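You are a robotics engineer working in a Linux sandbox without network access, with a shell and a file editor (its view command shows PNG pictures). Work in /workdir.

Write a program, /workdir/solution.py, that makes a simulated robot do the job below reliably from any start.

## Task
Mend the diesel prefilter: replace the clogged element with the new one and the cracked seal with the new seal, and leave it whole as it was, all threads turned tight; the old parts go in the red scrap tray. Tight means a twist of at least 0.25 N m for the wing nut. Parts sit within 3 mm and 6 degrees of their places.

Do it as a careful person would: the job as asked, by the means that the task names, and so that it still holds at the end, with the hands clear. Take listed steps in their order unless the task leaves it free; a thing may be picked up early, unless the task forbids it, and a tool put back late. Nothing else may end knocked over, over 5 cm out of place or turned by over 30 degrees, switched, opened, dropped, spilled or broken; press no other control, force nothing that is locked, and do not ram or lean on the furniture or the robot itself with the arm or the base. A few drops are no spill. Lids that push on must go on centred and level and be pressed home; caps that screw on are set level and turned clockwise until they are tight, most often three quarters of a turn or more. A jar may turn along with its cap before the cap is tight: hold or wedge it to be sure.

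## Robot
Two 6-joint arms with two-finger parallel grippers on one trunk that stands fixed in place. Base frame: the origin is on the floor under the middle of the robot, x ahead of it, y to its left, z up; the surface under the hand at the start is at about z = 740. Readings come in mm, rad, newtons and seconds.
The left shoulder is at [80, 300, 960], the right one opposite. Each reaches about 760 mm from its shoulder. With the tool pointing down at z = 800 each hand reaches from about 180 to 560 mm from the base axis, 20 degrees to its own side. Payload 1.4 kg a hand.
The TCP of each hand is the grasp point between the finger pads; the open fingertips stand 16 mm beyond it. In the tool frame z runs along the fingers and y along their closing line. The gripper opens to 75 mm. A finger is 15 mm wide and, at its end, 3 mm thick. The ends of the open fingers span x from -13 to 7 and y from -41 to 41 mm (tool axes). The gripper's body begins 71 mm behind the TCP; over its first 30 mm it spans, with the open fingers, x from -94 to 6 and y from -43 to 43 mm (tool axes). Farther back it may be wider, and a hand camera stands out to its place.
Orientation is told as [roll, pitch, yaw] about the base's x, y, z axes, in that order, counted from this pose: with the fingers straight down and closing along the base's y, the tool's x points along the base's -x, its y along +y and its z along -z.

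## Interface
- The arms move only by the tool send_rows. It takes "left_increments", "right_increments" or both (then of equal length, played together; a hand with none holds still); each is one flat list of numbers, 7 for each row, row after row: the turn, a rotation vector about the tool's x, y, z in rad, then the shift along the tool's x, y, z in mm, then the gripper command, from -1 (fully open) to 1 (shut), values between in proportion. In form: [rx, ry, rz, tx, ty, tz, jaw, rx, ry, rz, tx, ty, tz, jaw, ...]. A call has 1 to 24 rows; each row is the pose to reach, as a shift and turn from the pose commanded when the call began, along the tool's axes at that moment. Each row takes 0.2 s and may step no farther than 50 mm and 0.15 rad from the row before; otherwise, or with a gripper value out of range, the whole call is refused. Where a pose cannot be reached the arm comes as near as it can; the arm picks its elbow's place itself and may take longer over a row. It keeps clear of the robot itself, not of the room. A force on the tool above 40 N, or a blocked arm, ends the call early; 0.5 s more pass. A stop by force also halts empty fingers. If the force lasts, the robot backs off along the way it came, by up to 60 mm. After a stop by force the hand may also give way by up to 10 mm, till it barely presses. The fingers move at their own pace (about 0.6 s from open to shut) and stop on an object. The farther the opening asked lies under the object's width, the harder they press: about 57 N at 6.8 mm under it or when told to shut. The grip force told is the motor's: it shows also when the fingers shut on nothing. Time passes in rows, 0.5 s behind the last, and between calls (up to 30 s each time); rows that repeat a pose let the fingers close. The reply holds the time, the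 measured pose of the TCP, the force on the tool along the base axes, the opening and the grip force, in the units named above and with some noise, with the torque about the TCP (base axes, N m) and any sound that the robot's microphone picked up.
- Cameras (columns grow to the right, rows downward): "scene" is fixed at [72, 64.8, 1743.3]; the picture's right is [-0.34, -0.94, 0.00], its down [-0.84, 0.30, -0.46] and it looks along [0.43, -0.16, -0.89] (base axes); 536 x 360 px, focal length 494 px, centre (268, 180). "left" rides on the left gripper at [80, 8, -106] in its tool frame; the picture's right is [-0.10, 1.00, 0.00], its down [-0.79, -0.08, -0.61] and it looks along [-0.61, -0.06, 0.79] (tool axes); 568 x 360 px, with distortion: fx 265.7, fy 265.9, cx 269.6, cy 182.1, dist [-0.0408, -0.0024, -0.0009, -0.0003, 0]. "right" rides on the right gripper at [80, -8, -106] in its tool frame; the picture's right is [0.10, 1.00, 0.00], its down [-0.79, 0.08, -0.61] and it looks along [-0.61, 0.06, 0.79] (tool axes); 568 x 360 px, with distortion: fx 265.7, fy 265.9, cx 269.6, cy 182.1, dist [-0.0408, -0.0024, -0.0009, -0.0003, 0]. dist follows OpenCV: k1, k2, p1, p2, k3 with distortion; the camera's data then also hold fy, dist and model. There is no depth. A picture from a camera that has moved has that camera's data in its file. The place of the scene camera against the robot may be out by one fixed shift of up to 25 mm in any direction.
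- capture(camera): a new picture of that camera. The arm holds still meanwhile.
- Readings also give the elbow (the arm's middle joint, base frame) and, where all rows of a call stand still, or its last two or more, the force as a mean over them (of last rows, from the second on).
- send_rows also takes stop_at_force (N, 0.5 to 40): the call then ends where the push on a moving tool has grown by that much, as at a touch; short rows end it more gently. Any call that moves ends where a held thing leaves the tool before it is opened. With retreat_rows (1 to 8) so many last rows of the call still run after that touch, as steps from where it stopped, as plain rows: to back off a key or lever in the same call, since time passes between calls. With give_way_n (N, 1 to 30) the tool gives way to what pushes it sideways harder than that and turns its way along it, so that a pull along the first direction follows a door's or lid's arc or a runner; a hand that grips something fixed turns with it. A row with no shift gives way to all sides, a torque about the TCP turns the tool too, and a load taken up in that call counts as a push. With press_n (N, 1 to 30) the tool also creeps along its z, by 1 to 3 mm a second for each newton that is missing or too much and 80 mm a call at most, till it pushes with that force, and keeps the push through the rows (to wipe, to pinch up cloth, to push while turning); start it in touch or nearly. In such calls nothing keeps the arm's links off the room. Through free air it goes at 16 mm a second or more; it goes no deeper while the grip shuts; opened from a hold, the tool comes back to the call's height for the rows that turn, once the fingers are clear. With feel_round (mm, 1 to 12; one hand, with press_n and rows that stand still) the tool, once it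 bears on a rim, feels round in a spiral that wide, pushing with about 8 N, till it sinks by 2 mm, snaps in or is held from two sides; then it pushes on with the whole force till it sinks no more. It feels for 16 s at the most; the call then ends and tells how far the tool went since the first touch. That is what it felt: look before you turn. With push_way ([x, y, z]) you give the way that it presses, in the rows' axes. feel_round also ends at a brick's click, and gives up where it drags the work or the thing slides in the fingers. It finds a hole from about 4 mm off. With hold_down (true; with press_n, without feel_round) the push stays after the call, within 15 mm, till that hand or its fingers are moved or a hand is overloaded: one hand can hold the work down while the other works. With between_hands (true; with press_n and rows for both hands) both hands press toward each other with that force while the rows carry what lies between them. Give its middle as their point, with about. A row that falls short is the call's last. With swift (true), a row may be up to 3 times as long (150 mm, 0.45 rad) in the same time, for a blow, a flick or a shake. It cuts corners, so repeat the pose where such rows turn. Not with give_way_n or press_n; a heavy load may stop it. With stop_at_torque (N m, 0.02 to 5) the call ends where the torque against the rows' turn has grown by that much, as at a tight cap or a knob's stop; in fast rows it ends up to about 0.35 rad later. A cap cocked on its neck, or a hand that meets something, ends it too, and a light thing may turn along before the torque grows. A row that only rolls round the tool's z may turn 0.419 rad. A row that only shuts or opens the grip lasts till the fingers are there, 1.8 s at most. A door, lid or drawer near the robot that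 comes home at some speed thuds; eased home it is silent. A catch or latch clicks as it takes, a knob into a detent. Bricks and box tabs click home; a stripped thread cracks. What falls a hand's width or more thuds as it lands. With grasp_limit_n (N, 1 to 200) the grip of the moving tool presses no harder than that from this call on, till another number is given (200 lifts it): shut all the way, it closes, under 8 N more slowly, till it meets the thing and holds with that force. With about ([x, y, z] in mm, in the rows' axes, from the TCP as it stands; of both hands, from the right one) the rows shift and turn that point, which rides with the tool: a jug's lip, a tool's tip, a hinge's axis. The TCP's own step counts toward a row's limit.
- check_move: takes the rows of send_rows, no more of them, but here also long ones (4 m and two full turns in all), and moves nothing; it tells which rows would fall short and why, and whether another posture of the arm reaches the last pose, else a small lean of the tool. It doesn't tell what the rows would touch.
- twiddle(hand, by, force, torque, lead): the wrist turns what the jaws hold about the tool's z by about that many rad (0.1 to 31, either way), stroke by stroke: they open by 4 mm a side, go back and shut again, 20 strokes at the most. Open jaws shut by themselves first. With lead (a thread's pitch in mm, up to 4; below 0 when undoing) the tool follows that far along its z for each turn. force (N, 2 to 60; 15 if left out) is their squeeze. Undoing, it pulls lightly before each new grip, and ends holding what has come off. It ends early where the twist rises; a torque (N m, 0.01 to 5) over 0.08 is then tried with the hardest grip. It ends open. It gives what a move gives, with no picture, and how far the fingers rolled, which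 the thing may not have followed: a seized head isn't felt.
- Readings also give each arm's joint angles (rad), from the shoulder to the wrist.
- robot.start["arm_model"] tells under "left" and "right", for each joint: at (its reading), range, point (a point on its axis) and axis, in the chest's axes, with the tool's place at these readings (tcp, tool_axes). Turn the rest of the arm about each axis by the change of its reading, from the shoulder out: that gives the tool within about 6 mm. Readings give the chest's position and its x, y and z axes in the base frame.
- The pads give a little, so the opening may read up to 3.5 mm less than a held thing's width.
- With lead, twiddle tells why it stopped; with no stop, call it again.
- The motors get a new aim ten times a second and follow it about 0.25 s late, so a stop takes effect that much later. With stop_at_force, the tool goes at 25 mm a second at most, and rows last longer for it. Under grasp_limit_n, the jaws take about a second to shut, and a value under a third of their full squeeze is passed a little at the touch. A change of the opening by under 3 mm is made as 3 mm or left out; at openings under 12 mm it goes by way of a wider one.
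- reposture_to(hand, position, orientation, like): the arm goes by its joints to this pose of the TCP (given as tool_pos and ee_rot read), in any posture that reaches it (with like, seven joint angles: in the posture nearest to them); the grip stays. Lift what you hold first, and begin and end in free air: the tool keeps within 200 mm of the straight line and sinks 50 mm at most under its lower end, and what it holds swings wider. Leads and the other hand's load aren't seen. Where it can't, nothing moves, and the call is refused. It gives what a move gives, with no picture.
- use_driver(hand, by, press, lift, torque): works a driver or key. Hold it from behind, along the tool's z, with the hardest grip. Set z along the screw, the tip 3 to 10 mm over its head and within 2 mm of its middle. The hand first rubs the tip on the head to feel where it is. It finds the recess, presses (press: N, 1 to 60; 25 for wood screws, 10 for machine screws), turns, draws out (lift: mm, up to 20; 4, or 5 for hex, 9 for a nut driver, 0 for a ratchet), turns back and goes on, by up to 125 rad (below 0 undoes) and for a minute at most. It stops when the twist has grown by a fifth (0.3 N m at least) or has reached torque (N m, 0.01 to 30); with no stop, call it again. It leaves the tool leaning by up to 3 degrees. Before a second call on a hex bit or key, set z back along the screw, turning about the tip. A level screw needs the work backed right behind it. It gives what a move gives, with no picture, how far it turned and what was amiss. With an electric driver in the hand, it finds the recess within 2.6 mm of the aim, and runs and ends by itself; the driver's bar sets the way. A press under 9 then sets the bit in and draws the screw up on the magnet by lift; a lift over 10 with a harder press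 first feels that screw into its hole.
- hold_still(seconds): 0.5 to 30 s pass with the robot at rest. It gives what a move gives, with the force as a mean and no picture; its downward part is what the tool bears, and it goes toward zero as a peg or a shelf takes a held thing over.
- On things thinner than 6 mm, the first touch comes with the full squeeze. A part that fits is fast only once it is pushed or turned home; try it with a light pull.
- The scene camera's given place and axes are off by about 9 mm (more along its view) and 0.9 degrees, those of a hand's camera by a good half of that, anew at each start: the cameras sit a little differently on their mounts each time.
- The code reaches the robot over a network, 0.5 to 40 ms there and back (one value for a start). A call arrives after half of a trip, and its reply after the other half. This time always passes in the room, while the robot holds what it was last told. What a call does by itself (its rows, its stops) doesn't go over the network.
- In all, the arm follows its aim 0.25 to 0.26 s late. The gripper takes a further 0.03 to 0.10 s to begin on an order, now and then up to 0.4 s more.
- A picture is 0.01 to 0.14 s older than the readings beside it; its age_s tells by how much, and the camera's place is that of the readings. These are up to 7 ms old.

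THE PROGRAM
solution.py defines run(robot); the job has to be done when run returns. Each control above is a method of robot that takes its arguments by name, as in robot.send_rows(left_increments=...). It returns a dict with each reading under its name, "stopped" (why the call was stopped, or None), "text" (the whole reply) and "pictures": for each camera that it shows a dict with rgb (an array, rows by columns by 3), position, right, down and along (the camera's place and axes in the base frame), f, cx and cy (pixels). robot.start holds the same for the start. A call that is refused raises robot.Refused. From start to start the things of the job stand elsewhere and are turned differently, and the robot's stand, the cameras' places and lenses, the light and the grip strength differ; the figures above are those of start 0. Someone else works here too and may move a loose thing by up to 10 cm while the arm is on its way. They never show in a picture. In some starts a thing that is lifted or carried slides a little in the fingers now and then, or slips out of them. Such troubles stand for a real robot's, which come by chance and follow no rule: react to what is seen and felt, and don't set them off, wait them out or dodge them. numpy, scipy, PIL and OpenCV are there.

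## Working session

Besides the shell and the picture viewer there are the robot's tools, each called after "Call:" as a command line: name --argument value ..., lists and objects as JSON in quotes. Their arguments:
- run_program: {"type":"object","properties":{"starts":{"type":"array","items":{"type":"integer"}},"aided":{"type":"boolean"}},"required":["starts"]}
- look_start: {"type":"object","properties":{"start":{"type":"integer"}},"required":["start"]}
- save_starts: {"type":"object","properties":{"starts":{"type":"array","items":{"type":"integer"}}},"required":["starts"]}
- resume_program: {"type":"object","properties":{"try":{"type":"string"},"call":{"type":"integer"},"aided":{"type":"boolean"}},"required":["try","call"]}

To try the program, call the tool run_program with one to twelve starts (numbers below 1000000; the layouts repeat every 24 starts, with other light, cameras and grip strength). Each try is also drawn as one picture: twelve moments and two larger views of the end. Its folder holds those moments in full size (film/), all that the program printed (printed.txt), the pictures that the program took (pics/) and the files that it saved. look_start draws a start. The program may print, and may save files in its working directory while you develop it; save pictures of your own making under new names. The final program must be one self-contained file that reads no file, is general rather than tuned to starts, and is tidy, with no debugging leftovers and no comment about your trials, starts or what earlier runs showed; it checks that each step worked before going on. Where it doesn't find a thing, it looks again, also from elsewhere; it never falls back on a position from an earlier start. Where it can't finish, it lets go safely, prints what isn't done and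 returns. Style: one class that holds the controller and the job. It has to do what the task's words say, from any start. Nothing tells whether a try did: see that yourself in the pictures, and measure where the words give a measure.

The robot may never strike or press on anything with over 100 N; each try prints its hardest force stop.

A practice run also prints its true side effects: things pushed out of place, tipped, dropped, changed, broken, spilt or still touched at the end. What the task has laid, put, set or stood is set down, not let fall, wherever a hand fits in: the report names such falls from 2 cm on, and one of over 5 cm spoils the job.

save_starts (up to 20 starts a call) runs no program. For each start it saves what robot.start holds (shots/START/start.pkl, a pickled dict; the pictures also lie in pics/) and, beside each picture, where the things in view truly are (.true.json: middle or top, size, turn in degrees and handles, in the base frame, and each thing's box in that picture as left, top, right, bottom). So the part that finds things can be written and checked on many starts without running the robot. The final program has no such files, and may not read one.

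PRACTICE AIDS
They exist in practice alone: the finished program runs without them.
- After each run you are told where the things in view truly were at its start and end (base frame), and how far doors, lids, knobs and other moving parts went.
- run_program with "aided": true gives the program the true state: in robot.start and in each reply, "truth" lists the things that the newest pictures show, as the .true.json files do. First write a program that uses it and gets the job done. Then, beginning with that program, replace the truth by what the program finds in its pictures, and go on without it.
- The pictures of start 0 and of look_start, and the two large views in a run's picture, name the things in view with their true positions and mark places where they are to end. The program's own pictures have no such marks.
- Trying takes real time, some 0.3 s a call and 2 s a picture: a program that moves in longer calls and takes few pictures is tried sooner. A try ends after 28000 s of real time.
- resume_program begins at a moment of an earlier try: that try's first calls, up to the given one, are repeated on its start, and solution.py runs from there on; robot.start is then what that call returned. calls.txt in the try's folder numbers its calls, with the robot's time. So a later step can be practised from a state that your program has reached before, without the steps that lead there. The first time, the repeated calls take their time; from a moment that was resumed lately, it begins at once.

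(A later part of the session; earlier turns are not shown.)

```bash
cd /workdir && cat src/45_find.py src/50_plan.py
```

```text
    # ------------------------------------------------------------ finding

    def recognise(self, view, name, pose, doubt, start=None):
        """Fit a thing that is expected near a pose, first by its colours and then by its edges.

        Its apparent size gives its distance only to a percent or two, so that counts less.
        """
        patches = SHAPES[name].patches
        if start is None:
            start = self.home_in(view, patches, pose, doubt)
        ray = np.r_[0.015 * (np.linalg.inv(pose) @ self.camera(view))[:3, 3], 0, 0, 0]
        apparent = doubt + np.outer(ray, ray)
        fit = self.align(view, lambda pose: self.visible_edges(view, name, pose), pose, apparent, start)
        fit.likeness = self.likeness(view, patches, fit.pose[None])[0]
        change = gap(pose, fit.pose)
        pull = np.linalg.solve(apparent, change)
        fit.pose = pose @ step(doubt @ pull)
        fit.merit = fit.likeness / 2 + fit.share * fit.count / (fit.count + 8) - 0.004 * change @ pull
        fit.sure = fit.likeness > 0.25 and fit.share > 0.6 and fit.count > 30
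        return fit

    @staticmethod
    def best(fits):
        return max(fits, key=lambda fit: fit.merit, default=None)

    def search(self, view, name):
        """Fits of a thing at the places on the bench where the view has its colours."""
        shape, to_camera = SHAPES[name], np.linalg.inv(self.camera(view))
        unlike = np.uint8(self.colours(view)[shape.colour] < 0.2)
        away = cv2.distanceTransform(unlike, cv2.DIST_L2, 3) / view.lens["f"]
        places = grid(np.arange(150, 800, shape.stride), np.arange(-620, 620, shape.stride), [BENCH])
        if "leaflet" in self.things and name != "leaflet":
            x, y, _ = carry(np.linalg.inv(self.things["leaflet"] @ LEAFLET_FACE), places).T
            places = places[(x < -10) | (np.abs(y) > 220 + x)]
        fits = []
        for rest in shape.rests:
            middle = carry(rest, shape.middle)[0]
            points = carry(to_camera, places + middle * Z)
            pixels = (self.project(view, points) + 1.5).astype(int)
            inside = ((pixels > 0) & (pixels < np.array(away.shape[::-1]) - 1)).all(1)
            near = away[tuple(pixels[inside].T[::-1])] * points[inside, 2] < shape.hollow
            period = shape.symmetry if abs(rest[2, 2]) > 0.99 else 2 * np.pi
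            yaws = np.arange(0, period + 1e-9, shape.yaw_stride)
            poses = (shifted(places[inside][near])[:, None] @ turned(Z, yaws)
                     @ shifted(middle * (-1, -1, 0)) @ rest).reshape(-1, 4, 4)
            merit = self.likeness(view, shape.patches, poses)
            for _ in range(4):
                if not len(merit) or merit.max() < 0.15:
                    break
                pose = poses[merit.argmax()]
                merit[np.linalg.norm(poses[:, :3, 3] - pose[:3, 3], axis=1) < 5 * shape.stride] = -1
                doubt = spread((8, 8, 3), (0.015, 0.015, 0.2 if period else 0.001), pose)
                if not view.arm.sightings:
                    doubt = spread(8, (0.05, 0.05, 0.1))
                fits.append(self.recognise(view, name, pose, doubt))
        return [fit for fit in fits if fit.sure]

    def spot(self, views, name):
        """Search whole views for a thing, and note its place. Returns whether it was found."""
        fit = self.best([fit for view in views for fit in self.search(view, name)])
        if fit:
            self.things[name] = fit.pose
        return fit is not None

    def measure(self, view, name):
        """Measure a thing afresh, close to where it was last seen. Returns whether it is there."""
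        pose, shape = self.things[name], SHAPES[name]
        yaw = 0.1 if shape.symmetry or abs(pose[2, 2]) < 0.9 else 0.001
        ring = name in RINGS
        fit = self.recognise(view, name, pose, spread((6, 6, 6 if ring else 2), (0.01, 0.01, yaw), pose))
        if name in GRIPS and fit.share < 0.85:
            askew = self.recognise(view, name, pose, spread(8, (0.25, 0.25, yaw), pose))
            fit = askew if askew.merit > fit.merit + 0.12 else fit
        if fit.sure:
            self.things[name] = fit.pose
        return fit.sure

    def measure_on_stud(self, view, name):
        """Measure a part that has the stud through it. Returns whether it is there."""
        seat = self.seat(name)
        if name in RINGS:
            trials = [(seat @ shifted(rise * Z), spread((0.7, 0.7, 2.5), (0.06, 0.06, 0.001)))
                      for rise in (0, 5, 10)]
            trials += [(seat @ turned(Z, way) @ frame(0.45 * Y, (7, 0, 8)), spread(4, (0.2, 0.2, 0.001)))
                       for way in np.arange(6) * np.pi / 3]
        elif name == "nut":
            trials = [(seat @ frame(yaw * Z, 4 * Z), spread((0.8, 0.8, 4), (0.015, 0.015, 0.25)))
                      for yaw in np.arange(6) * np.pi / 6]
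        else:
            trials = [(seat @ shifted(rise * Z), spread((0.8, 0.8, 2), (0.01, 0.01, 0.001)))
                      for rise in range(0, 21, 4)]
        by_colour = name in RINGS or name == "nut"
        fit = self.best(self.recognise(view, name, pose, doubt, None if by_colour else pose)
                        for pose, doubt in trials)
        there = fit.share > 0.55 and fit.count > 18 and fit.likeness > 0.05
        if there:
            self.things[name] = fit.pose
        return there

    def measure_rest(self, view):
        """Find the wooden rest by its edges, where the new seal lies on it."""
        seal = self.things["new seal"]
        if 8 < seal[2, 3] - BENCH < 16:
            poses = shifted(seal[:3, 3] - 12 * Z) @ turned(Z, np.arange(0, np.pi, 0.15))
            doubt = spread((3, 3, 0.5), (0.005, 0.005, 0.08))
            fit = max((self.recognise(view, "rest", pose, doubt, pose) for pose in poses),
                      key=lambda fit: fit.count)
            if fit.share > 0.6:
                self.things["rest"] = fit.pose

    def middle(self, name):
        return carry(self.things[name], SHAPES[name].middle)[0]

    def on_stud(self, name):
        return np.hypot(*(self.middle(name) - self.things["head"][:3, 3])[:2]) < 20

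    def review(self, view, but=()):
        """Check that the loose things in view still lie where they did. Returns whether all do."""
        unmoved = True
        for name in list(self.things):
            if name in ("head", "rest", *but) or self.on_stud(name):
                continue
            pose, patches = self.things[name], SHAPES[name].patches
            if self.in_sight(view, carry(pose, patches[:, :3]), but=[name]).mean() < 0.85:
                continue
            near = self.home_in(view, patches, pose, spread(5, 0.02))
            if self.likeness(view, patches, near[None])[0] < 0.2 and self.spot([view], name):
                unmoved &= np.linalg.norm(gap(pose, self.things[name])[:3]) < 12
        return unmoved

    def look_at(self, point, name=None, distance=140, side=0.0):
        """A picture of a point from a free place, by the arm that has the better one."""
        turns, tilts = grid(np.arange(-4, 5) * 0.4, [-0.3, -0.05, 0.2, 0.45, 0.7]).T
        choices = []
        for arm, farther in product(self.fit_arms(), (0, 60)):
            poses = (tool_pose(point, bearing(point - arm.shoulder) + turns, tilts)
                     @ shifted(-(distance + farther) * Z))
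            cost = self.strain(arm, poses[:, None], OPEN, margin=20)
            cost += (turns - side) ** 2 + 4 * (tilts - 0.2) ** 2 + farther / 60 + 1.5 * arm.at_home
            around_it = point + circle(25, 0, 8)
            for index in np.flatnonzero(np.isfinite(cost)):
                eye = (poses[index] @ arm.mount)[:3, 3]
                cost[index] += 8 * self.hidden(eye, around_it, but=[name]).mean()
            choices.append((cost.min(), arm, poses[cost.argmin()]))
        cost, arm, pose = min(choices, key=lambda choice: choice[0])
        if not np.isfinite(cost):
            raise Setback("no camera can be brought over the place")
        self.travel(arm, pose, OPEN)
        return self.look_round(arm)

    def look_round(self, arm):
        """A picture with the hand at rest, tied to the filter's head if that is near."""
        self.jaws(arm, arm.width, 1)
        view = self.look(arm)
        if np.hypot(*(self.tool(arm) - self.things["head"])[:2, 3]) < 120:
            self.sight_head(view)
        return view

    def confirm(self, name):
        """Take a close look at a thing, from one side after another. Returns whether it is there."""
        for side in (0, 1.2, -1.2):
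            view = self.look_at(self.middle(name), name, side=side)
            if self.on_stud(name):
                if self.measure_on_stud(view, name):
                    return True
            elif self.measure(view, name):
                if name == "new seal":
                    self.measure_rest(view)
                self.review(view, but=[name])
                return True
            else:
                self.spot([view], name)
        self.last_seen = self.middle(name)
        del self.things[name]
        return False

    def locate(self, name):
        """Find a thing: where it was last seen, else on the stud, else anywhere on the bench."""
        if name in self.things and self.confirm(name):
            return
        if name in SEATS and np.hypot(*(self.last_seen - self.things["head"][:3, 3])[:2]) < 40:
            view = self.look_at(carry(self.seat(name), SHAPES[name].middle)[0], name)
            if self.measure_on_stud(view, name) or self.spot([view], name) and self.confirm(name):
                return
        places = grid([270, 480], [-400, -140, 140, 400], [BENCH])
        places = places[np.argsort(np.linalg.norm(places - self.last_seen, axis=1))]
        for side, place in [*product([0], places), *product([1.2, -1.2], places[:3])]:
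            with suppress(Setback):
                if self.spot([self.look_at(place, None, 230, side)], name) and self.confirm(name):
                    return
        raise Setback(f"the {name} is nowhere to be seen")

    # ------------------------------------------------------------ planning

    def clearance(self, arm, joints, balls, but=()):
        """For each set of joint angles: how far balls on the tool stay from everything known."""
        centres, radii = balls[:, :3], balls[:, 3]
        points = carry(self.true_pose(arm, arm.errors, joints + arm.slack, arm.play), centres)
        x, y, z = np.moveaxis(carry(self.forward(arm, joints), centres), -1, 0)
        from_body = np.min([np.hypot(np.maximum(x - BEAM_FRONT, 0), np.maximum(z - BEAM_TOP, 0)) - 20,
                            np.hypot(x - arm.shoulder[0], y - arm.shoulder[1]) - 68, x - MAST,
                            arm.side * y + OTHER_ARM], axis=0) - np.maximum(radii, 0)
        free = np.minimum(points[..., 2] - BENCH, 3 * from_body + radii)
        for name, pose in self.things.items():
            if name not in but:
                low, high = SHAPES[name].bounds
                local = (points - pose[:3, 3]) @ pose[:3, :3]
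                beyond = np.maximum(low - local, local - high).max(-1) - radii
                near = beyond < np.minimum((free - radii).min(1, keepdims=True), 80)
                free[near] = np.minimum(free[near], distance(SHAPES[name], local[near]))
        return (free - radii).min(1)

    def strain(self, arm, ways, width, but=(), margin=2.0):
        """The cost of each way (a row of tool poses): infinite if out of reach or blocked."""
        joints, room = self.solve(arm, ways)
        room, cost = room.min(1), np.full(len(ways), np.inf)
        for chunk in np.array_split(np.flatnonzero(room > 0.06), len(ways) // 200 + 1):
            if len(chunk):
                free = self.clearance(arm, joints[chunk].reshape(-1, 6), gripper_balls(width), but)
                free = free.reshape(len(chunk), -1).min(1) - margin
                cost[chunk] = np.where(free > 0, 20 / (np.abs(free) + 2) + 0.2 / room[chunk], np.inf)
        return cost + self.whim(len(cost))

    def whim(self, count=None):
        """A random cost that grows with each setback, so that a retry goes another way."""
        return self.setbacks * self.random.random(count)

    def within_reach(self, arm, poses):
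        """The pose(s), leaning outward by as little as the arm needs to get there."""
        pivots = shifted(poses[..., :3, 3])
        axes = np.cross(unit((poses[..., :3, 3] - arm.shoulder) * (1, 1, 0)), Z)
        leaning = pivots @ turned(axes, np.arange(0, 0.5, 0.01)) @ np.linalg.inv(pivots) @ poses
        least = np.minimum(self.solve(arm, leaning)[1], 0.05).argmax(0)
        return np.take_along_axis(leaning, np.asarray(least)[None, ..., None, None], 0)[0]

    def way_out(self, places, tools):
        """Tool poses from a part's place upward, till the part is free of the stud or the bench."""
        over_stud = np.linalg.norm((places - self.things["head"])[..., :2, 3], axis=-1) < 20
        lift = np.where(over_stud, BENCH + STUD_TOP + 14 - places[..., 2, 3], 45)
        return shifted(np.multiply.outer(np.multiply.outer(lift, [0, 0.15, 0.4, 0.7, 1]), Z)) @ tools[..., None, :, :]

    def best_stance(self, arm, name, places, tool, width, extra=0.0, spins=SPINS):
        """The cheapest of these places for a part, each at every spin, with the tool so on it."""
        places = places[:, None] @ turned(Z, spins)
        extra = np.broadcast_to(extra, places.shape[:2]).ravel()
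        places = places.reshape(-1, 4, 4)
        cost = extra + self.strain(arm, self.way_out(places, places @ tool), width, [name])
        cost += 3 * np.abs((places @ tool)[:, 2, 1] - tool[2, 1])
        return cost.min(), places[cost.argmin()]

    def backing(self, name):
        """For each spin: zero if a ring's wall lies on something where it is gripped, else infinite."""
        under = carry(self.things[name] @ turned(Z, SPINS), grid([1 - SEAL_RADIUS], [-9, 9], [-4]))
        points = under.reshape(-1, 3)
        free = np.min([points[:, 2] - BENCH] + [
            distance(SHAPES[other], carry(np.linalg.inv(pose), points))
            for other, pose in self.things.items() if other != name], axis=0)
        return np.where((free.reshape(-1, 2) < 0).all(1), 0, np.inf)

    def plan(self, name, places, extra):
        """The arm, grip and spin with which a part is best brought to one of these places."""
        plans, here = [], self.things[name][None]
        spins = np.array([0, np.pi]) if name == "nut" else SPINS
        for arm, grip in product(self.fit_arms(), GRIPS[name]):
            backing = self.backing(name) if grip.backed else 0
            first, start = self.best_stance(arm, name, here, grip.tool, grip.gape, backing, spins)
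            cost = first + grip.cost + arm.at_home + self.whim()
            if cost < min([plan.cost for plan in plans], default=np.inf):
                cost += self.best_stance(arm, name, places, grip.tool, grip.gape, extra)[0]
                plans.append(SimpleNamespace(cost=cost, arm=arm, grip=grip, start=start))
        return min([plan for plan in plans if np.isfinite(plan.cost)],
                   key=lambda plan: plan.cost, default=None)

    def nearest_arm(self, point):
        return min(self.fit_arms(), key=lambda arm: np.hypot(*(point - arm.shoulder)[:2]))

    def parking(self, name, source, onward):
        """Free places on the bench between two points, with room for a hand, and their costs."""
        points = grid(np.arange(240, 600, 15), np.arange(-480, 481, 15), [BENCH])
        cost = (np.linalg.norm(points - source, axis=1) + np.linalg.norm(points - onward, axis=1)) / 300
        cost += (np.maximum(300 - points[:, 0], 0) / 40) ** 2
        for end in (source, onward):
            out = np.linalg.norm((points - self.nearest_arm(end).shoulder)[:, :2], axis=1)
            cost += (np.maximum(np.abs(out - 360) - 80, 0) / 25) ** 2
        radius, _, height = SHAPES[name].bounds[1]
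        for other, pose in self.things.items():
            if other != name:
                free = distance(SHAPES[other], carry(np.linalg.inv(pose), points + 5 * Z)) - radius
                wanted = 35 + 0.7 * min(max(height, SHAPES[other].bounds[1][2]), 92)
                cost += np.where(free > 25, (np.maximum(wanted - free, 0) / 25) ** 2, np.inf)
        bare = np.max([self.likeness(view, BARE_BENCH, shifted(points)) for view in self.surveys], axis=0)
        cost += 6 * np.maximum(0.7 - bare, 0)
        chosen = []
        for index in np.argsort(cost)[:150]:
            if len(chosen) < 6 and all(np.linalg.norm(points[index] - points[i]) > 40 for i in chosen):
                chosen.append(index)
        return shifted(points[chosen]), cost[chosen, None]

    def tray_places(self, name):
        """Free places in the tray, and their costs. A ring may be let go just above the floor."""
        local = grid([-20, 0, 20], [-50, -25, 0, 25, 50], [4, 12] if name in RINGS else [4])
        points = carry(self.things["tray"], local) * (1, 1, 0) + (BENCH + local) * Z
        cost = np.abs(local[:, 0]) / 60 + local[:, 2] / 8
        if name not in RINGS:
            cost += (50 - np.abs(local[:, 1])) / 30
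        for other in set(GRIPS) & set(self.things) - {name}:
            apart = np.linalg.norm((points - self.middle(other))[:, :2], axis=1)
            cost += np.where(apart > 62, 120 / (apart + 60), np.inf)
        return shifted(points), cost[:, None]

    def raised(self, arm, pose, balls, height):
        """Joint angles from a pose up to where all the balls are this high, drawn in if need be."""
        rise = BENCH + height - (carry(pose, balls[:, :3])[:, 2] - np.maximum(balls[:, 3], 0)).min()
        inward = unit((arm.shoulder - pose[:3, 3]) * (1, 1, 0))
        path = []
        for up in np.linspace(0, rise, int(max(rise, 0) / 40) + 2)[1:] if rise > 3 else []:
            joints, room = self.solve(arm, shifted(up * Z + np.outer(np.arange(0, 240, 15), inward)) @ pose)
            path.append(np.clip(joints[np.argmax(np.minimum(room, 0.06))],
                                arm.limits[0] + 0.05, arm.limits[1] - 0.05))
        return path

    def route(self, arm, goal, width):
        """Rows of joint angles to a pose, over the top of things and slowly near them."""
        balls = gripper_balls(width)
        if arm.load:
            shell = carry(arm.hold, SHAPES[arm.load].shell)
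            balls = np.r_[balls, np.c_[shell, np.zeros(len(shell))]]
        start, end, routes = self.goal_tool(arm), self.solve(arm, goal)[0], []
        between = frame((arm.goal[0] + end[0]) / 2 * Z, arm.shoulder) @ tool_pose([370, 0, 30], 0, 0.2)
        for first, second, *detour in ((0, 0), (110, 110), (190, 110), (110, 190), (190, 190),
                                       (220, 220, self.solve(arm, between)[0])):
            corners = np.array([*self.raised(arm, start, balls, first), *detour,
                                *self.raised(arm, goal, balls, second)[::-1], end])
            path = np.vstack([arm.goal, self.paced(arm, corners, 7, 0.04)])
            poses = self.true_pose(arm, arm.errors, path, arm.play)
            free = self.clearance(arm, path, balls)
            moves = np.diff(carry(poses, balls[::8, :3]), axis=0)
            lowest = carry(poses, balls[:, :3])[..., 2].min(1) - BENCH
            pace = np.clip(10 + 0.2 * free[1:], 10, np.where(lowest[1:] > 180, 40, 24))
            time = np.maximum(np.linalg.norm(moves, axis=2).max(1) / pace,
                              np.linalg.norm(gap(poses[:-1], poses[1:])[:, 3:], axis=1) / 0.115)
            sideways = np.linalg.norm(moves[..., :2], axis=2).max(1)
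            cost = (time @ (1 + (np.maximum(25 - free[1:], 0) / 5) ** 2)
                    + sideways @ (lowest[1:] < 100) / 3)
            if free.min() > min(4, free[0] - 2, free[-1] - 2):
                routes.append((cost, path, time))
        if not routes:
            raise Setback("there is no free way for the hand")
        return self.rows_by_time(*min(routes, key=lambda route: route[0])[1:])

    def travel(self, arm, goal, width=None):
        """Bring the tool to a pose through free air, with the other arm out of the way."""
        for other in self.arms:
            if other is not arm:
                self.go_home(other)
        width = arm.width if width is None or arm.load else width
        self.trim(arm)
        arm.at_home = False
        self.insist(self.send(arm, self.route(arm, goal, max(width, self.opening(arm))), width))

    def go_home(self, arm):
        if not arm.at_home:
            home = tool_pose([270, arm.side * 440, BENCH + 260], arm.side * 0.3, 0.2)
            self.trim(arm)
            self.insist(self.send(arm, self.route(arm, home, self.opening(arm))))
            arm.at_home = True

    @staticmethod
    def insist(stopped):
        if stopped:
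            raise Setback(f"a move was stopped: {stopped}")
```

```bash
cd /workdir && cat src/60_handle.py src/70_job.py src/90_run.py
```

```text
    # ------------------------------------------------------------ picking and placing

    def lower(self, arm, goal, tolerance=1.0, point=(0, 0, 0), short=10):
        """Come down on a pose: settle just short of it, between the fingers' planes, then go on."""
        self.insist(self.glide(arm, self.backed_off(goal, short), 15))
        self.settle(arm, self.backed_off(goal, short), tolerance, point)

    @staticmethod
    def backed_off(tool, by):
        return shifted(by * unit(Z - tool[2, 1] * tool[:3, 1])) @ tool

    def withdraw(self, arm, top):
        """Take the open fingers off a part, and rise to a pose above it."""
        self.glide(arm, self.backed_off(self.tool(arm), 16), 15)
        self.glide(arm, top, 25)

    def pick(self, name, plan):
        """Look closely at a part, grip it and lift it clear."""
        arm, grip, on_stud = plan.arm, plan.grip, self.on_stud(name)
        self.things[name] = plan.start
        top = self.way_out(plan.start, plan.start @ grip.tool)[-1]
        self.travel(arm, top, grip.gape)
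        view = self.look_round(arm)
        if not on_stud:
            there = self.measure(view, name) and np.linalg.norm(gap(plan.start, self.things[name])[:3]) < 12
            if not (self.review(view, but=[name]) and there):
                raise Setback(f"the {name} or something near it has moved")
        tool = self.things[name] @ grip.tool
        try:
            self.lower(arm, tool, short=14)
            self.insist(self.glide(arm, shifted(-4 * grip.backed * Z) @ tool, 8))
            opening = self.jaws(arm, 0, grasp_limit_n=grip.force)
            if abs(opening - grip.width) > 3:
                raise Setback(f"the fingers did not get hold of the {name}")
        except Setback:
            self.jaws(arm, grip.gape)
            self.withdraw(arm, top)
            raise
        hold, held = np.linalg.inv(grip.tool), self.tool(arm)
        off = (np.linalg.inv(held) @ self.things.pop(name) - hold)[:3, 3]
        arm.load, arm.grip, arm.hold = name, grip, shifted(off * (1, 0, 1)) @ hold
        self.insist(self.glide(arm, shifted((top[2, 3] - held[2, 3]) * Z) @ held, 14))
        self.trim(arm)

    def check_load(self, arm, view):
        """Measure how the part sits in the fingers."""
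        ring, fits = arm.load in RINGS, []
        for wider in (1, 4):
            sizes = np.r_[1.5, 0.4, 1.5, 0.05 if ring else 0.01, 0.04, 0.03 if ring else 0.01]
            slides = shifted(10 * Z) @ step(np.diag(sizes) / 100) @ shifted(-10 * Z)
            root = 100 * wider * gap(arm.hold, slides @ arm.hold)
            pose = self.view_tool(view) @ arm.hold
            fit = self.recognise(view, arm.load, pose, root.T @ root, pose if wider == 1 else None)
            fit.merit -= 0.02 * wider
            fits.append(fit)
        fit = self.best(fits)
        if fit.share > 0.5 and fit.count > 15:
            arm.hold = np.linalg.inv(self.view_tool(view)) @ fit.pose

    def bring_over(self, arm, places, extra):
        """Carry the load over the best of these places. Returns that place, or None."""
        for _ in range(4):
            tool = np.linalg.inv(arm.hold)
            cost, place = self.best_stance(arm, arm.load, places, tool, arm.grip.gape, extra)
            if not np.isfinite(cost):
                return None
            self.travel(arm, self.way_out(place, place @ tool)[-1])
            view = self.look_round(arm)
            self.check_load(arm, view)
            if not self.review(view):
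                raise Setback("something has moved near the place")
            if np.linalg.norm(gap(np.eye(4), arm.hold @ tool) / np.repeat([5, 0.1], 3)) < 1:
                return place
        raise Setback(f"the {arm.load} does not sit still in the fingers")

    def let_go(self, arm, place, top):
        """Release the load where it stands, and rise."""
        self.glide(arm, self.tool(arm))
        self.things[arm.load], arm.load = place, None
        self.jaws(arm, arm.grip.gape)
        self.withdraw(arm, top)

    def set_down(self, arm, place):
        """Stand the load on the bench or in the tray, from just above."""
        tool, top = place @ np.linalg.inv(arm.hold), self.goal_tool(arm)
        self.lower(arm, tool, 2.5)
        self.insist(self.glide(arm, shifted((-1 if arm.load in RINGS else -4) * Z) @ tool, 6))
        self.let_go(arm, place, top)

    def thread_on(self, arm, place):
        """Lower the load over the stud, centring it before each narrow spot."""
        name, top = arm.load, self.goal_tool(arm)
        (gates, end), press = GATES[name], 1 if name in RINGS else 4

        def tool_at(foot):
            return shifted(aside + (foot - end) * Z) @ place @ np.linalg.inv(arm.hold)

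        ahead = unit(np.cross(top[:3, 1], Z))
        for foot, mouth in gates:
            for attempt, aside in enumerate(np.outer((0, 0, 2, -2, 4, -4), ahead)):
                self.insist(self.glide(arm, tool_at(foot + 6), 14))
                if attempt or foot < STUD_TOP - 20:
                    self.trim(arm)
                    self.check_load(arm, self.look_round(arm))
                self.settle(arm, tool_at(foot + 5), 0.6, carry(arm.hold, mouth * Z)[0])
                deepest = max(foot - 12, end)
                self.glide(arm, tool_at(max(foot - 12, end - press)), 6)
                if name == "nut":
                    self.check_load(arm, self.look_round(arm))
                off = (self.tool(arm) @ arm.hold - place)[:3, 3] - (deepest - end) * Z
                if off[2] < max(3.5, (foot - deepest) / 2) and (name != "nut" or np.hypot(*off[:2]) < 2.2):
                    break
            else:
                self.glide(arm, top, 14)
                raise Setback(f"the {name} does not go over the stud")
        self.glide(arm, tool_at(end - press), 8)
        self.let_go(arm, place, top)

    def arrived(self, name, goal):
        """Whether a part, as last seen, lies where it should."""
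        pose = self.things[name]
        if goal == "tray":
            x, y, z = carry(np.linalg.inv(self.things["tray"]), self.middle(name))[0]
            return abs(x) < 50 and abs(y) < 80 and z < (20 if name in RINGS else 42)
        if goal == "bench":
            return distance(SHAPES["head"], carry(np.linalg.inv(self.things["head"]), self.middle(name)))[0] > 55
        off = gap(self.things["head"], pose)
        aside, askew = (7, 0.4) if name in RINGS else (4, 0.2)
        return np.hypot(*off[:2]) < aside and off[2] < GATES[name][1] + 3 and lean(pose) < askew

    def transfer(self, name, goal):
        """Bring a part to the bench, the tray or the stud, by way of the bench if need be."""
        for _ in range(5):
            arm = next((arm for arm in self.arms if arm.load == name), None)
            if goal == "tray" and (not arm or goal not in self.things):
                self.locate("tray")
            if not arm:
                self.locate(name)
                if self.arrived(name, goal):
                    return
            source = (self.tool(arm) if arm else self.things[name])[:3, 3]
            options = [self.parking(name, source, self.middle("tray" if goal == "tray" else "head"))]
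            if goal == "tray":
                options.insert(0, self.tray_places(name))
            elif goal == "stud":
                options.insert(0, (self.things["head"] @ shifted([GATES[name][1] * Z]), 0))
            if not arm:
                plan = next(filter(None, (self.plan(name, *option) for option in options)), None)
                if not plan:
                    raise Setback(f"no hand can get at the {name}")
                self.pick(name, plan)
                arm = plan.arm
            for option in options:
                place = self.bring_over(arm, *option)
                if place is not None:
                    put = self.thread_on if goal == "stud" and option is options[0] else self.set_down
                    put(arm, place)
                    break
            else:
                raise Setback(f"the {name} cannot be put down as it is held")
        raise Setback(f"the {name} does not stay where it is put")

    # ------------------------------------------------------------ the job

    def fit_arms(self):
        """The arms that are calibrated well enough to work with."""
        return [arm for arm in self.arms if len(arm.sightings) >= 4]

    def find_filter(self, arm):
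        """Look over the bench from high up until the filter's head is in view."""
        for x, y, heading, tilt in ((280, 180, -0.6, 0.2), (300, 250, 0.1, 0.2), (280, 100, -0.9, 0.35)):
            self.travel(arm, tool_pose([x, arm.side * y, BENCH + 320], arm.side * heading, tilt), OPEN)
            self.jaws(arm, OPEN, 1)
            view = self.look(arm)
            self.sight_fingers(view)
            fit = self.best(self.search(view, "head"))
            if fit and fit.count > 80:
                if "head" not in self.things:
                    self.things["head"] = frame(bearing(fit.pose[:3, 0]) * Z, [*fit.pose[:2, 3], BENCH])
                    self.things.update({name: self.seat(name) for name in SEATS if "new" not in name})
                if self.sight_head(view, ("head", "bowl"), fit.pose):
                    return view
        return None

    def calibrate_on_filter(self, arm):
        """Look at the filter from several sides, to learn this arm's errors."""
        head, views = self.things["head"][:3, 3], []
        leans = np.arange(0, 0.8, 0.1)
        for heading, tilt, back, up in ((0, 0.4, 50, 180), (0, 0.75, 100, 130), (1, 0.35, 30, 150),
                                        (1.6, 0, -10, 130), (0, 0.15, 0, 130), (-1, 0.35, 30, 150),
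                                        (-1.6, 0, -10, 130)):
            poses = (frame(bearing(head - arm.shoulder) * Z, head + 80 * Z) @ turned(Y, -leans)
                     @ shifted(np.outer(60 * leans, Z)) @ turned(Z, heading)
                     @ tool_pose([-back, 0, up], 0, tilt))
            usable = np.isfinite(self.strain(arm, poses[:, None], OPEN, margin=15))
            if usable.any():
                self.travel(arm, poses[usable.argmax()])
                self.jaws(arm, OPEN, 1)
                views.append(self.look(arm))
                self.sight_fingers(views[-1])
                self.sight_head(views[-1], ("head", "bowl"))
        return views

    def survey(self):
        """Find the filter, calibrate both arms on it, and find the other things."""
        for arm in self.arms[::-1]:
            view = arm not in self.fit_arms() and self.find_filter(arm)
            if view:
                views = [view] + self.calibrate_on_filter(arm)
                if arm in self.fit_arms():
                    self.surveys += views[:2]
        if not self.fit_arms():
            raise Setback("the filter is nowhere to be seen")
        self.last_seen = self.middle("head")
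        self.spot(self.surveys, "leaflet")
        for name in ("tray", "new element", "new seal"):
            if not self.spot(self.surveys, name):
                self.locate(name)

    def sight_nut(self, arm):
        """Look down on the nut on the stud. Returns the heading across its wings, and its height."""
        head = self.things["head"][:3, 3]
        for side in (0, 0.9, -0.9):
            above = tool_pose(head + 208 * Z, self.outward(arm) + side, 0.3)
            self.travel(arm, self.within_reach(arm, above), OPEN)
            if self.measure_on_stud(self.look_round(arm), "nut"):
                nut = self.things["nut"]
                return bearing(nut[:3, 0]), np.clip(nut[2, 3] - BENCH, SEATS["nut"], NUT_FREE)
        raise Setback("the nut is not on the stud")

    def outward(self, arm):
        return bearing(self.middle("head") - arm.shoulder)

    def on_nut(self, arm, heading, foot):
        """The tool's pose with the tips of the nut's wings between the pads."""
        tool = tool_pose(self.things["head"][:3, 3] + (foot + 20.5) * Z, heading, 0.2)
        return self.within_reach(arm, tool) @ shifted(3 * X)

    def straddle_nut(self, arm, heading, foot):
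        self.travel(arm, self.on_nut(arm, heading, foot + 32), NUT_GAPE)
        self.insist(self.glide(arm, self.on_nut(arm, heading, foot), 10))
        self.settle(arm, self.on_nut(arm, heading, foot), 0.7)

    def swing(self, arm, start, end, foot, rows, **options):
        """Turn the tool about the stud. Returns why it was stopped, or None."""
        headings = np.linspace(start, end, rows + 1)[1:]
        return self.send(arm, self.solve(arm, self.on_nut(arm, headings, foot))[0], **options)

    def regrip_nut(self, arm, start, end, foot):
        """Let go of the nut, swing back half a turn and take its tips again."""
        headings = np.r_[start, np.linspace(start, end, 10), end, end, end]
        self.insist(self.send(arm, self.solve(arm, self.on_nut(arm, headings, foot))[0],
                              [NUT_GAPE] * 12 + [NUT_PINCH] * 2, swift=True))

    def leave_nut(self, arm):
        self.jaws(arm, NUT_GAPE)
        self.glide(arm, self.within_reach(arm, shifted(34 * Z) @ self.tool(arm)))

    def unscrew(self):
        """Undo the nut in half turns until it lifts off the stud, and keep hold of it."""
        arm, grip = self.nearest_arm(self.middle("head")), GRIPS["nut"][0]
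        end = self.outward(arm) + np.pi / 2
        for _ in range(6):
            heading, foot = self.sight_nut(arm)
            turn = (end - heading - 0.25) % np.pi + 0.25
            self.straddle_nut(arm, end - turn, foot)
            self.jaws(arm, NUT_SQUEEZE, grasp_limit_n=200)
            for stroke in range(5):
                if stroke:
                    turn = np.pi
                    self.regrip_nut(arm, end, end - turn, foot)
                self.insist(self.swing(arm, end - turn, end, foot, 10 if stroke else 20, swift=True))
                foot = min(foot + PITCH * turn / (2 * np.pi), NUT_FREE)
                if foot > NUT_FREE - 0.8:
                    held = self.tool(arm)
                    self.glide(arm, self.on_nut(arm, end, foot + 11), 6)
                    if (self.tool(arm) - held)[2, 3] > 6 and abs(self.opening(arm) - grip.width) < 2:
                        del self.things["nut"]
                        nut = frame(end * Z, self.things["head"][:3, 3] + foot * Z)
                        arm.load, arm.grip, arm.hold = "nut", grip, np.linalg.inv(held) @ nut
                        return
                    self.glide(arm, self.on_nut(arm, end, foot))
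            self.leave_nut(arm)
        raise Setback("the nut does not come off")

    def screw_on(self):
        """Put the nut on the stud, run it down in half turns and tighten it."""
        self.transfer("nut", "stud")
        arm, snug = self.nearest_arm(self.middle("head")), False
        end = self.outward(arm) - np.pi / 2
        for _ in range(9):
            heading, foot = self.sight_nut(arm)
            turn = (heading - end - 0.25) % np.pi + 0.25
            self.straddle_nut(arm, end + turn, foot)
            if snug and self.tighten(arm, end + turn, foot):
                return
            snug = not snug and self.run_down(arm, end + turn, end, foot)
        raise Setback("the nut does not get tight")

    def run_down(self, arm, start, end, foot):
        """Give the nut a few half turns, pressing at first. Returns whether it has met the bowl."""
        self.jaws(arm, NUT_PINCH, grasp_limit_n=200)
        stopped = self.swing(arm, start, end, foot - 6 * (foot > NUT_FREE - 2), 24, stop_at_torque=0.15)
        for _ in range(4):
            if not stopped:
                foot = max(foot - PITCH / 2, SEATS["nut"])
                self.regrip_nut(arm, end, end + np.pi, foot)
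                stopped = self.swing(arm, end + np.pi, end, foot, 23, stop_at_torque=0.15)
        self.leave_nut(arm)
        return bool(stopped)

    def tighten(self, arm, heading, foot):
        """Twist the nut home. Returns whether it took the torque and has stayed there."""
        self.jaws(arm, NUT_SQUEEZE, grasp_limit_n=200)
        stopped = self.swing(arm, heading, heading - 0.55, foot, 22, stop_at_torque=0.55) or ""
        reached = bearing(self.tool(arm)[:3, 1]) - np.pi / 2
        self.leave_nut(arm)
        heading, foot = self.sight_nut(arm)
        return "torque" in stopped and wrap(heading - reached, np.pi) < 0.15 and foot < SEATS["nut"] + 3

    def clasp_seal(self, name, side):
        """Come down round the stud and grip a seal across, where the stud keeps it round.

        Returns the arm and its way up from the pose that holds the seal level in its seat.
        """
        arm, seat, ring = self.nearest_arm(self.middle("head")), self.seat(name), self.things[name]
        ring = frame(unit(np.cross(Z, ring[:3, 2])) * lean(ring), ring[:3, 3])
        places = np.array([shifted(seat[:3, 3]), ring]) @ turned(Z, SPINS)[:, None]
        ways = self.way_out(places, places @ CLASP)
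        cost = self.strain(arm, ways.reshape(len(SPINS), -1, 4, 4), OPEN, [name])
        cost += 3 * wrap(SPINS - self.outward(arm) - 1.3 * side) ** 2
        if not np.isfinite(cost.min()):
            raise Setback(f"the hand has no room round the {name}")
        level, way = ways[cost.argmin()]
        self.travel(arm, way[-1], OPEN)
        self.settle(arm, way[-1], 3)
        self.lower(arm, way[0], short=14)
        self.insist(self.glide(arm, way[0], 8))
        self.settle(arm, way[0], 1)
        if abs(self.jaws(arm, 0, grasp_limit_n=200) - 56) > 3:
            self.unclasp(arm, way)
            raise Setback(f"the fingers did not get hold of the {name}")
        return arm, level

    def unclasp(self, arm, way):
        self.jaws(arm, OPEN)
        self.glide(arm, way[-1], 20)

    def seal_seated(self, name, within):
        """Look whether a seal lies in its seat all round."""
        self.locate(name)
        off = carry(np.linalg.inv(self.seat(name)) @ self.things[name], circle(SEAL_RADIUS, 0, 8))
        return self.on_stud(name) and off[:, 2].max() < within

    def unseat_old_seal(self):
        """Pull the old seal out of its seat, and leave it lying on the spigot."""
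        for side in (1, -1, 1):
            if not self.seal_seated("old seal", 7):
                return
            arm, way = self.clasp_seal("old seal", side)
            for pull in (28, 45, 62, 80):
                self.glide(arm, shifted(pull * Z) @ way[0], 12)
                if (self.tool(arm) - way[0])[2, 3] > pull / 2:
                    break
            self.settle(arm, shifted(17 * Z) @ way[0], 0.6)
            self.glide(arm, shifted(11 * Z) @ way[0])
            self.unclasp(arm, way)
        raise Setback("the old seal is still in its seat")

    def fit_new_seal(self):
        """Lay the new seal on the spigot, level it and push it home, from both sides."""
        self.transfer("new seal", "stud")
        for attempt, side in enumerate((1, -1, 1, -1)):
            arm, way = self.clasp_seal("new seal", side)
            rise = (self.things["new seal"] - self.seat("new seal"))[2, 3]
            self.glide(arm, shifted((rise + 3 * (rise > 7)) * Z) @ way[0], 8)
            self.send(arm, self.paced(arm, self.bearing_down(arm, way[0], 30 + 2 * attempt), 8))
            self.jaws(arm, 0, 3)
            self.send(arm, self.paced(arm, self.bearing_down(arm, way[0], 1), 20))
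            self.unclasp(arm, way)
            if self.seal_seated("new seal", 3) and attempt:
                return
        raise Setback("the new seal is not home in its seat")

    def clear_away(self):
        """Put down whatever is still held, and take both hands away."""
        for arm in self.arms:
            if arm.load:
                self.transfer(arm.load, "bench")
        for arm in self.arms:
            self.go_home(arm)

    def persist(self, action, *arguments):
        """Do a step, anew after each setback. Returns whether it got done."""
        for self.setbacks in range(8):
            try:
                action(*arguments)
                return True
            except (Setback, self.robot.Refused) as trouble:
                print(f"Setback: {trouble}")
        return False

    def mend(self):
        steps = [
            ("find the filter and the new parts", self.survey),
            ("unscrew the wing nut", self.unscrew),
            ("put the wing nut aside", self.transfer, "nut", "bench"),
            ("take off the bowl", self.transfer, "bowl", "bench"),
            ("take off the collar", self.transfer, "collar", "bench"),
            ("put the clogged element in the tray", self.transfer, "old element", "tray"),
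            ("pull off the cracked seal", self.unseat_old_seal),
            ("put the cracked seal in the tray", self.transfer, "old seal", "tray"),
            ("fit the new seal", self.fit_new_seal),
            ("fit the new element", self.transfer, "new element", "stud"),
            ("put the collar back", self.transfer, "collar", "stud"),
            ("put the bowl back", self.transfer, "bowl", "stud"),
            ("screw the wing nut tight", self.screw_on)]
        while steps and self.persist(*steps[0][1:]):
            del steps[0]
        self.persist(self.clear_away)
        print("Not done: " + "; ".join(what for what, *_ in steps) if steps else "The filter is mended.")


def run(robot):
    PrefilterMender(robot).mend()
```

```bash
cd /workdir && cat dev/full.py dev/mk dev/tb dev/ed.py dev/ds.py dev/v6.py dev/lg.py
```

```text
TN={'new seal':'new seal','new element':'new element','collar':'element collar','bowl':'filter bowl','nut':'wing nut','old element':'clogged element','old seal':'cracked seal','rest':'seal rest','tray':'red scrap tray','leaflet':'leaflet'}
HT={'new seal':6,'old seal':6,'new element':60,'old element':60,'collar':19,'bowl':92,'nut':23,'rest':12,'tray':30,'leaflet':265}
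TRACE = []; _print = print
class Quit(BaseException): pass
def print(*a):
    TRACE.append(' '.join(map(str, a)))
    if TRACE[-1].startswith('Setback') and sum(x.startswith('Setback') for x in TRACE) > LIMIT: raise Quit
class Dev(PrefilterMender):
    def log(s, *a): print(s.robot.n, 't%.0f' % s.reading['clock'], *a)
    def err(s, name, pose):
        H = s.things['head']; p = carry(np.linalg.inv(H) @ pose, HT[name] / 2 * Z)[0]; out = f'at {p.round(1)} lean {np.degrees(lean(pose)):.0f}'
        t = s.robot.truth.get(TN[name]); fresh = any(x['name'] == TN[name] for x in s.robot.log[-1][2].get('truth') or [])
        if 'filter bowl' in s.robot.truth and not hasattr(s, 'fc'): s.fc = np.r_[s.robot.truth['filter bowl']['centre'][:2], BENCH]
        if t and fresh and hasattr(s, 'fc'):
            out += f" err {(p - (np.r_[t['centre'][:2], sum(t['foot_top_z']) / 2] - s.fc)).round(1)} tilt {t['tilt']}"
            if name == 'nut': out += ' yawerr %.0f' % np.degrees(wrap(gap(H, pose)[5] - np.radians(t['yaw'] + 90), np.pi))
        return out
    def recognise(s, *a, **k): f = super().recognise(*a, **k); s.__dict__.setdefault('_f', []).append(f); s._f = s._f[-12:]; return f
    def q(s, pose):
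        f = min(s._f, key=lambda f: np.abs(f.pose - pose).max()) if pose is not None else s.best(s._f); s._f = []
        return f'[{f.likeness:.2f} {f.share:.2f} {f.count}]'
    def measure(s, v, n): s._f = []; ok = super().measure(v, n); s.log('measure', n, ok, s.q(s.things[n] if ok else None), s.err(n, s.things[n])); return s.cheat(n, ok)
    def measure_on_stud(s, v, n): s._f = []; ok = super().measure_on_stud(v, n); s.log('onstud', n, ok, s.q(s.things[n] if ok else None), s.err(n, s.things.get(n, s.seat(n)))); return s.cheat(n, ok)
    def cheat(s, n, ok):
        t = s.robot.truth.get(TN[n])
        if not CHEAT or not t or t['tilt'] > 2: return ok
        P = s.things['head'] @ frame(Z * np.radians(t['yaw'] + 90), np.r_[t['centre'][:2], sum(t['foot_top_z']) / 2 - HT[n] / 2] - s.fc)
        if not ok or (n in RINGS and s.on_stud(n)): s.things[n] = P
        return True
    def spot(s, v, n): ok = super().spot(v, n); s.log('spot', n, ok, s.err(n, s.things[n]) if ok else ''); return ok
    def check_load(s, arm, v):
        h = arm.hold; s._f = []; r = super().check_load(arm, v); P = s.view_tool(v) @ arm.hold; d = gap(h, arm.hold)
        s.log('load', arm.load, s.q(P), 'change %.1f %.0f' % (np.linalg.norm(d[:3]), np.degrees(np.linalg.norm(d[3:]))), 'open', s.opening(arm), s.err(arm.load, P)); return r
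    def sight_head(s, v, *a):
        b = s.view_tool(v); ok = super().sight_head(v, *a); d = np.linalg.norm((s.view_tool(v) - b)[:3, 3])
        if not ok or d > 1.5: s.log('head', v.arm.name, ok, 'shift %.1f' % d)
        return ok
    def settle(s, arm, goal, *a, **k):
        n = s.robot.n; ok = super().settle(arm, goal, *a, **k)
        if not ok: s.log('settle FAILED', (s.tool(arm) - goal)[:3, 3])
        return ok
    def pick(s, n, plan):
        s.log('PICK', n, plan.arm.name, 'grip', [g.tool.tobytes() for g in GRIPS[n]].index(plan.grip.tool.tobytes()), 'cost %.1f' % plan.cost); super().pick(n, plan); s.log('picked', s.opening(plan.arm))
    def let_go(s, arm, place, *a): s.log('let go', arm.load, 'off', (s.tool(arm) @ arm.hold - place)[:3, 3].round(1), 'F', s.read(arm, 'force')); super().let_go(arm, place, *a)
    def send(s, arm, *a, **k):
        n = len(s.robot.log)
        try: return super().send(arm, *a, **k)
        finally:
            for _, _, o in s.robot.log[n:]:
                x = [x[:150] for x in o['text'].split('\n') if 'heard' in x or 'out of reach' in x]
                if x or o['stopped']: s.log('!!', (o['stopped'] or '')[:80], *x, '@', '/'.join(f.name for f in traceback.extract_stack()[-4:-1]))
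    def persist(s, action, *a):
        s.log('== STEP', action.__name__, *a); s.stage = getattr(s, 'stage', -1) + 1
        return s.stage < getattr(s, 'skip', 0) or super().persist(action, *a)
def finish(job):
    open('trace.txt', 'w').write('\n'.join(TRACE) + '\n'); job.robot.save()
    _print('t=%.0f' % job.reading['clock'], ' | '.join(x[:70] for x in TRACE if x.startswith(('Setback', 'Not done', 'The filter', 'Traceback')))[:400])
def run(robot):
    job = begin(robot, *RESUME, cls=Dev)
    if RESUME: job.skip, job.stage = job.stage, -1
    try: job.mend()
    except Quit: pass
    except Exception: print(traceback.format_exc())
    finally: finish(job)
RESUME = (); LIMIT = 3; CHEAT = True
#!/bin/bash
cd /workdir; cat src/[1-8]*.py dev/rec.py $(for f in "$@"; do echo dev/$f; done) > solution.py; python3 -m py_compile solution.py
#!/bin/bash
# troubles of runs matching $1
for d in /workdir/runs/$1*; do echo "## ${d##*/}"; grep -E -B${2:-0} '^Setback|!!|FAILED|Error' $d/trace.txt | grep -v -E 'torque grew|^--|^Setback: a move' | cut -c1-${3:-210} | head -${4:-8}; done
def sub(p,*pairs):
    import glob; p=glob.glob(f'/workdir/src/{p}_*')[0] if isinstance(p,int) else p
    s=open(p).read()
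    for a,b in zip(pairs[::2],pairs[1::2]):
        assert s.count(a)==1,(p,a,s.count(a)); s=s.replace(a,b)
    open(p,'w').write(s)
def cut(p,a,b,new):
    import glob; p=glob.glob(f'/workdir/src/{p}_*')[0] if isinstance(p,int) else p
    s=open(p).read(); i=s.index(a); j=s.index(b,i+1) if b else len(s); open(p,'w').write(s[:i]+new+s[j:])
# dataset of (job, view, name, true pose, situation) from aided runs
import sys; sys.path.insert(0,'/workdir/dev')
from lg import *
def samples(pattern,names,far=330,tilt=3):
    for d in sorted(glob.glob(f'/workdir/runs/{pattern}')):
        R=Run(d.split('/')[-1]+'/../'+d.split('/')[-1]) if 0 else Run(d.split('/')[-1]); fc=R.truth(R.n0)['filter bowl']['centre']
        for n in R.caps():
            T={x['name']:x for x in R.call(n)[2].get('truth') or []}
            if not any(TN[k] in T for k in names) or 'head' not in R.D['states'][n]['things']: continue
            j,v=R.view(n)
            if len(v.arm.sightings)<6: continue
            for k in names:
                if TN[k] not in T or T[TN[k]]['tilt']>tilt: continue
                P=tpose(j,T,k,fc); m=carry(P,SHAPES[k].middle)[0]; eye=j.camera(v)[:3,3]; dist=np.linalg.norm(m-eye)
                if dist>far: continue
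                e=j.visible_edges(v,k,P); full=SHAPES[k].edges(carry(np.linalg.inv(P),eye)[0])
                if len(e)<.4*len(full): continue
                sit='hand' if v.arm.load==k else 'stud' if np.hypot(*(P-j.things['head'])[:2,3])<10 else 'tray' if k.startswith('old') and abs(P[2,3]-BENCH-4)<1.5 else 'bench'
                if sit=='stud' and k not in('nut','bowl') and 'bowl' in j.things and j.on_stud('bowl'): continue
                if sit=='stud' and v.arm.load: continue
                yield SimpleNamespace(j=j,v=v,name=k,P=P,tilt=T[TN[k]]['tilt'],sit=sit,dist=dist,ray=unit(m-eye),tag=f"{d.split('start')[-1]}/{n}",near=np.hypot(*(P-j.things['head'])[:2,3])<130)
def tile(s,P=None,size=260,mm=None,edges=True):
    j,v=s.j,s.v; P=s.P if P is None else P; mm=mm or 1.35*np.ptp(SHAPES[s.name].shell,axis=0).max(); k=size/(mm*266/s.dist); k=min(k,9)
    im=up(v,k); im=np.uint8(255*(im/255.)**.7)
    if edges: dots(im,px(j,v,carry(P,j.visible_edges(v,s.name,P)[:,:3])),k,(0,255,255) if s.name!='new seal' else (255,0,0),1.2)
    return crop(im,px(j,v,carry(s.P,np.mean(SHAPES[s.name].bounds,0))),k,size,tag=s.tag)
def pinned(s,**k):
    # fit with the depth held at the truth
    r=s.P[:3,:3].T@s.ray; D=spread(2.5,(.012,.012,.03)); D[:3,:3]-=6.2*np.outer(r,r)
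    return s.j.recognise(s.v,s.name,s.P,D,s.P)
# offline accuracy of measure / measure_on_stud / check_load / spot: v6.py PATTERN names...
from ds import *
import collections
G=collections.defaultdict(list); rng=np.random.default_rng(0); ims=[]
for s in samples(sys.argv[1],sys.argv[2:],300,40):
    j,v,k=copy.copy(s.j),s.v,s.name; j.things=dict(j.things); F=[]; rec=j.recognise; j.recognise=lambda *a,**kw:(F.append(rec(*a,**kw)),F[-1])[1]
    if int(s.tag.split("/")[1])<54: continue
    uv=px(j,v,carry(s.P,SHAPES[k].middle))[0]
    if abs(uv[0]-270)>90 or not 50<uv[1]<260: continue
    if s.sit=='stud' and any(o in j.things and j.on_stud(o) and SEATS[o]>SEATS[k] for o in SEATS if o!='bowl' and k!='bowl') or k=='bowl' and 'nut' in j.things and j.on_stud('nut'): continue
    if k=='tray' and (v.arm.load or s.dist<220) or s.sit=='stud' and k in RINGS and s.dist<200: continue
    if s.sit=='hand':
        if not s.near: continue
        W=j.view_tool(v); m=HT[k]/2*Z; v.arm.hold=shifted(rng.normal(size=3)*(1.2,.3,1.2)+(carry(s.P,m)-carry(W@v.arm.hold,m))[0]@W[:3,:3]*(1,0,1))@v.arm.hold; j.check_load(v.arm,v); P=j.view_tool(v)@v.arm.hold; ok=j.best(F).share>.5
    elif s.sit=='stud': ok=j.measure_on_stud(v,k); P=j.best(F).pose
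    else: j.things[k]=shifted(rng.normal(size=3)*(3,3,1))@s.P; ok=j.measure(v,k); P=j.things[k]
    f=min(F,key=lambda f:abs(f.pose-P).max()); m=HT[k]/2*Z; e=(carry(P,m)-carry(s.P,m))[0]; dl=np.degrees(lean(P))-s.tilt
    G[k,s.sit].append([ok,np.hypot(*e[:2]),e[2],dl,f.likeness,f.share,f.count])
    if not ok or np.linalg.norm(e)>(3.5 if s.near else 6) or abs(dl)>4: len(ims)<21 and print(s.tag,k,s.sit,ok,e.round(1),'lean %.0f/%d'%(dl+s.tilt,s.tilt),'[%.2f %.2f %d]'%(f.likeness,f.share,f.count)); ims.append(tile(s,f.pose,200))
for k in sorted(G):
    x=np.array(G[k],float); print(k,len(x),'ok %.2f'%x[:,0].mean(),'xy',np.percentile(x[:,1],[50,95]).round(1),'z',np.percentile(x[:,2],[5,50,95]).round(1),'lean',np.percentile(x[:,3],[5,95]).round(),'like',np.percentile(x[:,4],[5,50]),'share',np.percentile(x[:,5],[5,50]))
if ims: sheet(ims[:21],7)
import sys,pickle,glob; sys.path.insert(0,'/workdir/dev')
src=''.join(open(f).read() for f in sorted(glob.glob('/workdir/src/[1-8]*.py')))+open('/workdir/dev/rec.py').read()
open('/tmp/cur_sol.py','w').write(src); sys.path.insert(0,'/tmp')
from cur_sol import *
from mont import mont
class Run:
    def __init__(s,name):
        s.D=pickle.load(open(glob.glob(f'/workdir/runs/{name}*/log.pkl')[0],'rb')); s.n0=s.D['n']-len(s.D['log'])+1
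    def call(s,n): return s.D['log'][n-s.n0]
    def job(s,n): return restore({k:v for k,v in s.D['states'][n].items() if k!='surveys'}|{'reading':{k:v for k,v in s.D['states'][n]['reading'].items() if k!='pictures'}},None)
    def caps(s): return [n for n in range(s.n0+1,s.D['n']+1) if s.call(n)[0]=='capture']
    def truth(s,n):
        t={}
        for m in range(s.n0,n+1):
            for x in s.call(m)[2].get('truth') or []: t[x['name']]=x
        return t
    def view(s,n,after=True):
        j=s.job(n if after else n-1); name,k,o=s.call(n); j.robot=SimpleNamespace(capture=lambda **k:o)
        return j,j.look(j.arms[HANDS.index(k['camera'])])
def up(v,s): return cv2.resize(np.clip(np.asarray(v.lens['rgb'],np.float32)*v.arm.gain,0,255).astype(np.uint8),None,fx=s,fy=s,interpolation=cv2.INTER_CUBIC)
def px(j,v,P): return j.project(v,carry(np.linalg.inv(j.camera(v)),P))
def dots(im,uv,s,col=(0,255,0),r=1):
    for u in np.atleast_2d(uv):
        if np.all(np.abs(u)<2000): cv2.circle(im,tuple(np.round(((u+.5)*s-.5)*16).astype(int).tolist()),int(r*16),col,-1,cv2.LINE_AA,4)
def crop(im,c,s,w,h=None,tag=None):
    h=h or w; c=np.ravel(c)
    M=np.float32([[1,0,-round(c[0]*s-w/2)],[0,1,-round(c[1]*s-h/2)]]); im=np.ascontiguousarray(cv2.warpAffine(im,M,(w,h))[::-1,::-1])
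    if tag is not None: cv2.putText(im,str(tag),(3,13),0,.45,(0,0,0),3); cv2.putText(im,str(tag),(3,13),0,.45,(255,255,0),1)
    return im
def sheet(ims,cols=4): mont(ims,'/tmp/m.png',cols,rot=False)
def ray(j,v,uv):
    p=v.lens; K=np.array([[p['f'],0,p['cx']-.5],[0,p['fy'],p['cy']-.5],[0,0,1]])
    n=cv2.undistortPoints(np.asarray(uv,float).reshape(-1,1,2),K,np.array(p['dist'],float)).reshape(-1,2); C=j.camera(v)
    return C[:3,3],np.c_[n,np.ones(len(n))]@C[:3,:3].T
def rectify(j,v,origin,ex,ey,w,h,s):
    g=grid(np.arange(h*s),np.arange(w*s)); P=np.asarray(origin,float)+np.outer(g[:,1]/s,ex)+np.outer(g[:,0]/s,ey)
    return cv2.remap(up(v,1),np.float32(px(j,v,P)).reshape(int(h*s),int(w*s),2),None,cv2.INTER_CUBIC)
TN={'new seal':'new seal','new element':'new element','collar':'element collar','bowl':'filter bowl','nut':'wing nut','old element':'clogged element','old seal':'cracked seal','rest':'seal rest','tray':'red scrap tray','leaflet':'leaflet'}
HT={'new seal':6,'old seal':6,'new element':60,'old element':60,'collar':19,'bowl':92,'nut':23,'rest':12,'tray':30,'leaflet':265}
def tpose(j,t,name,fc=None):
    t=t[TN[name]]; H=j.things['head']; c=np.round(H[:2,3]/50)*50 if fc is None else np.array(fc[:2])
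    return H@frame(Z*np.radians(t['yaw']+90),[*(t['centre'][:2]-c),sum(t['foot_top_z'])/2-BENCH-HT[name]/2])
```

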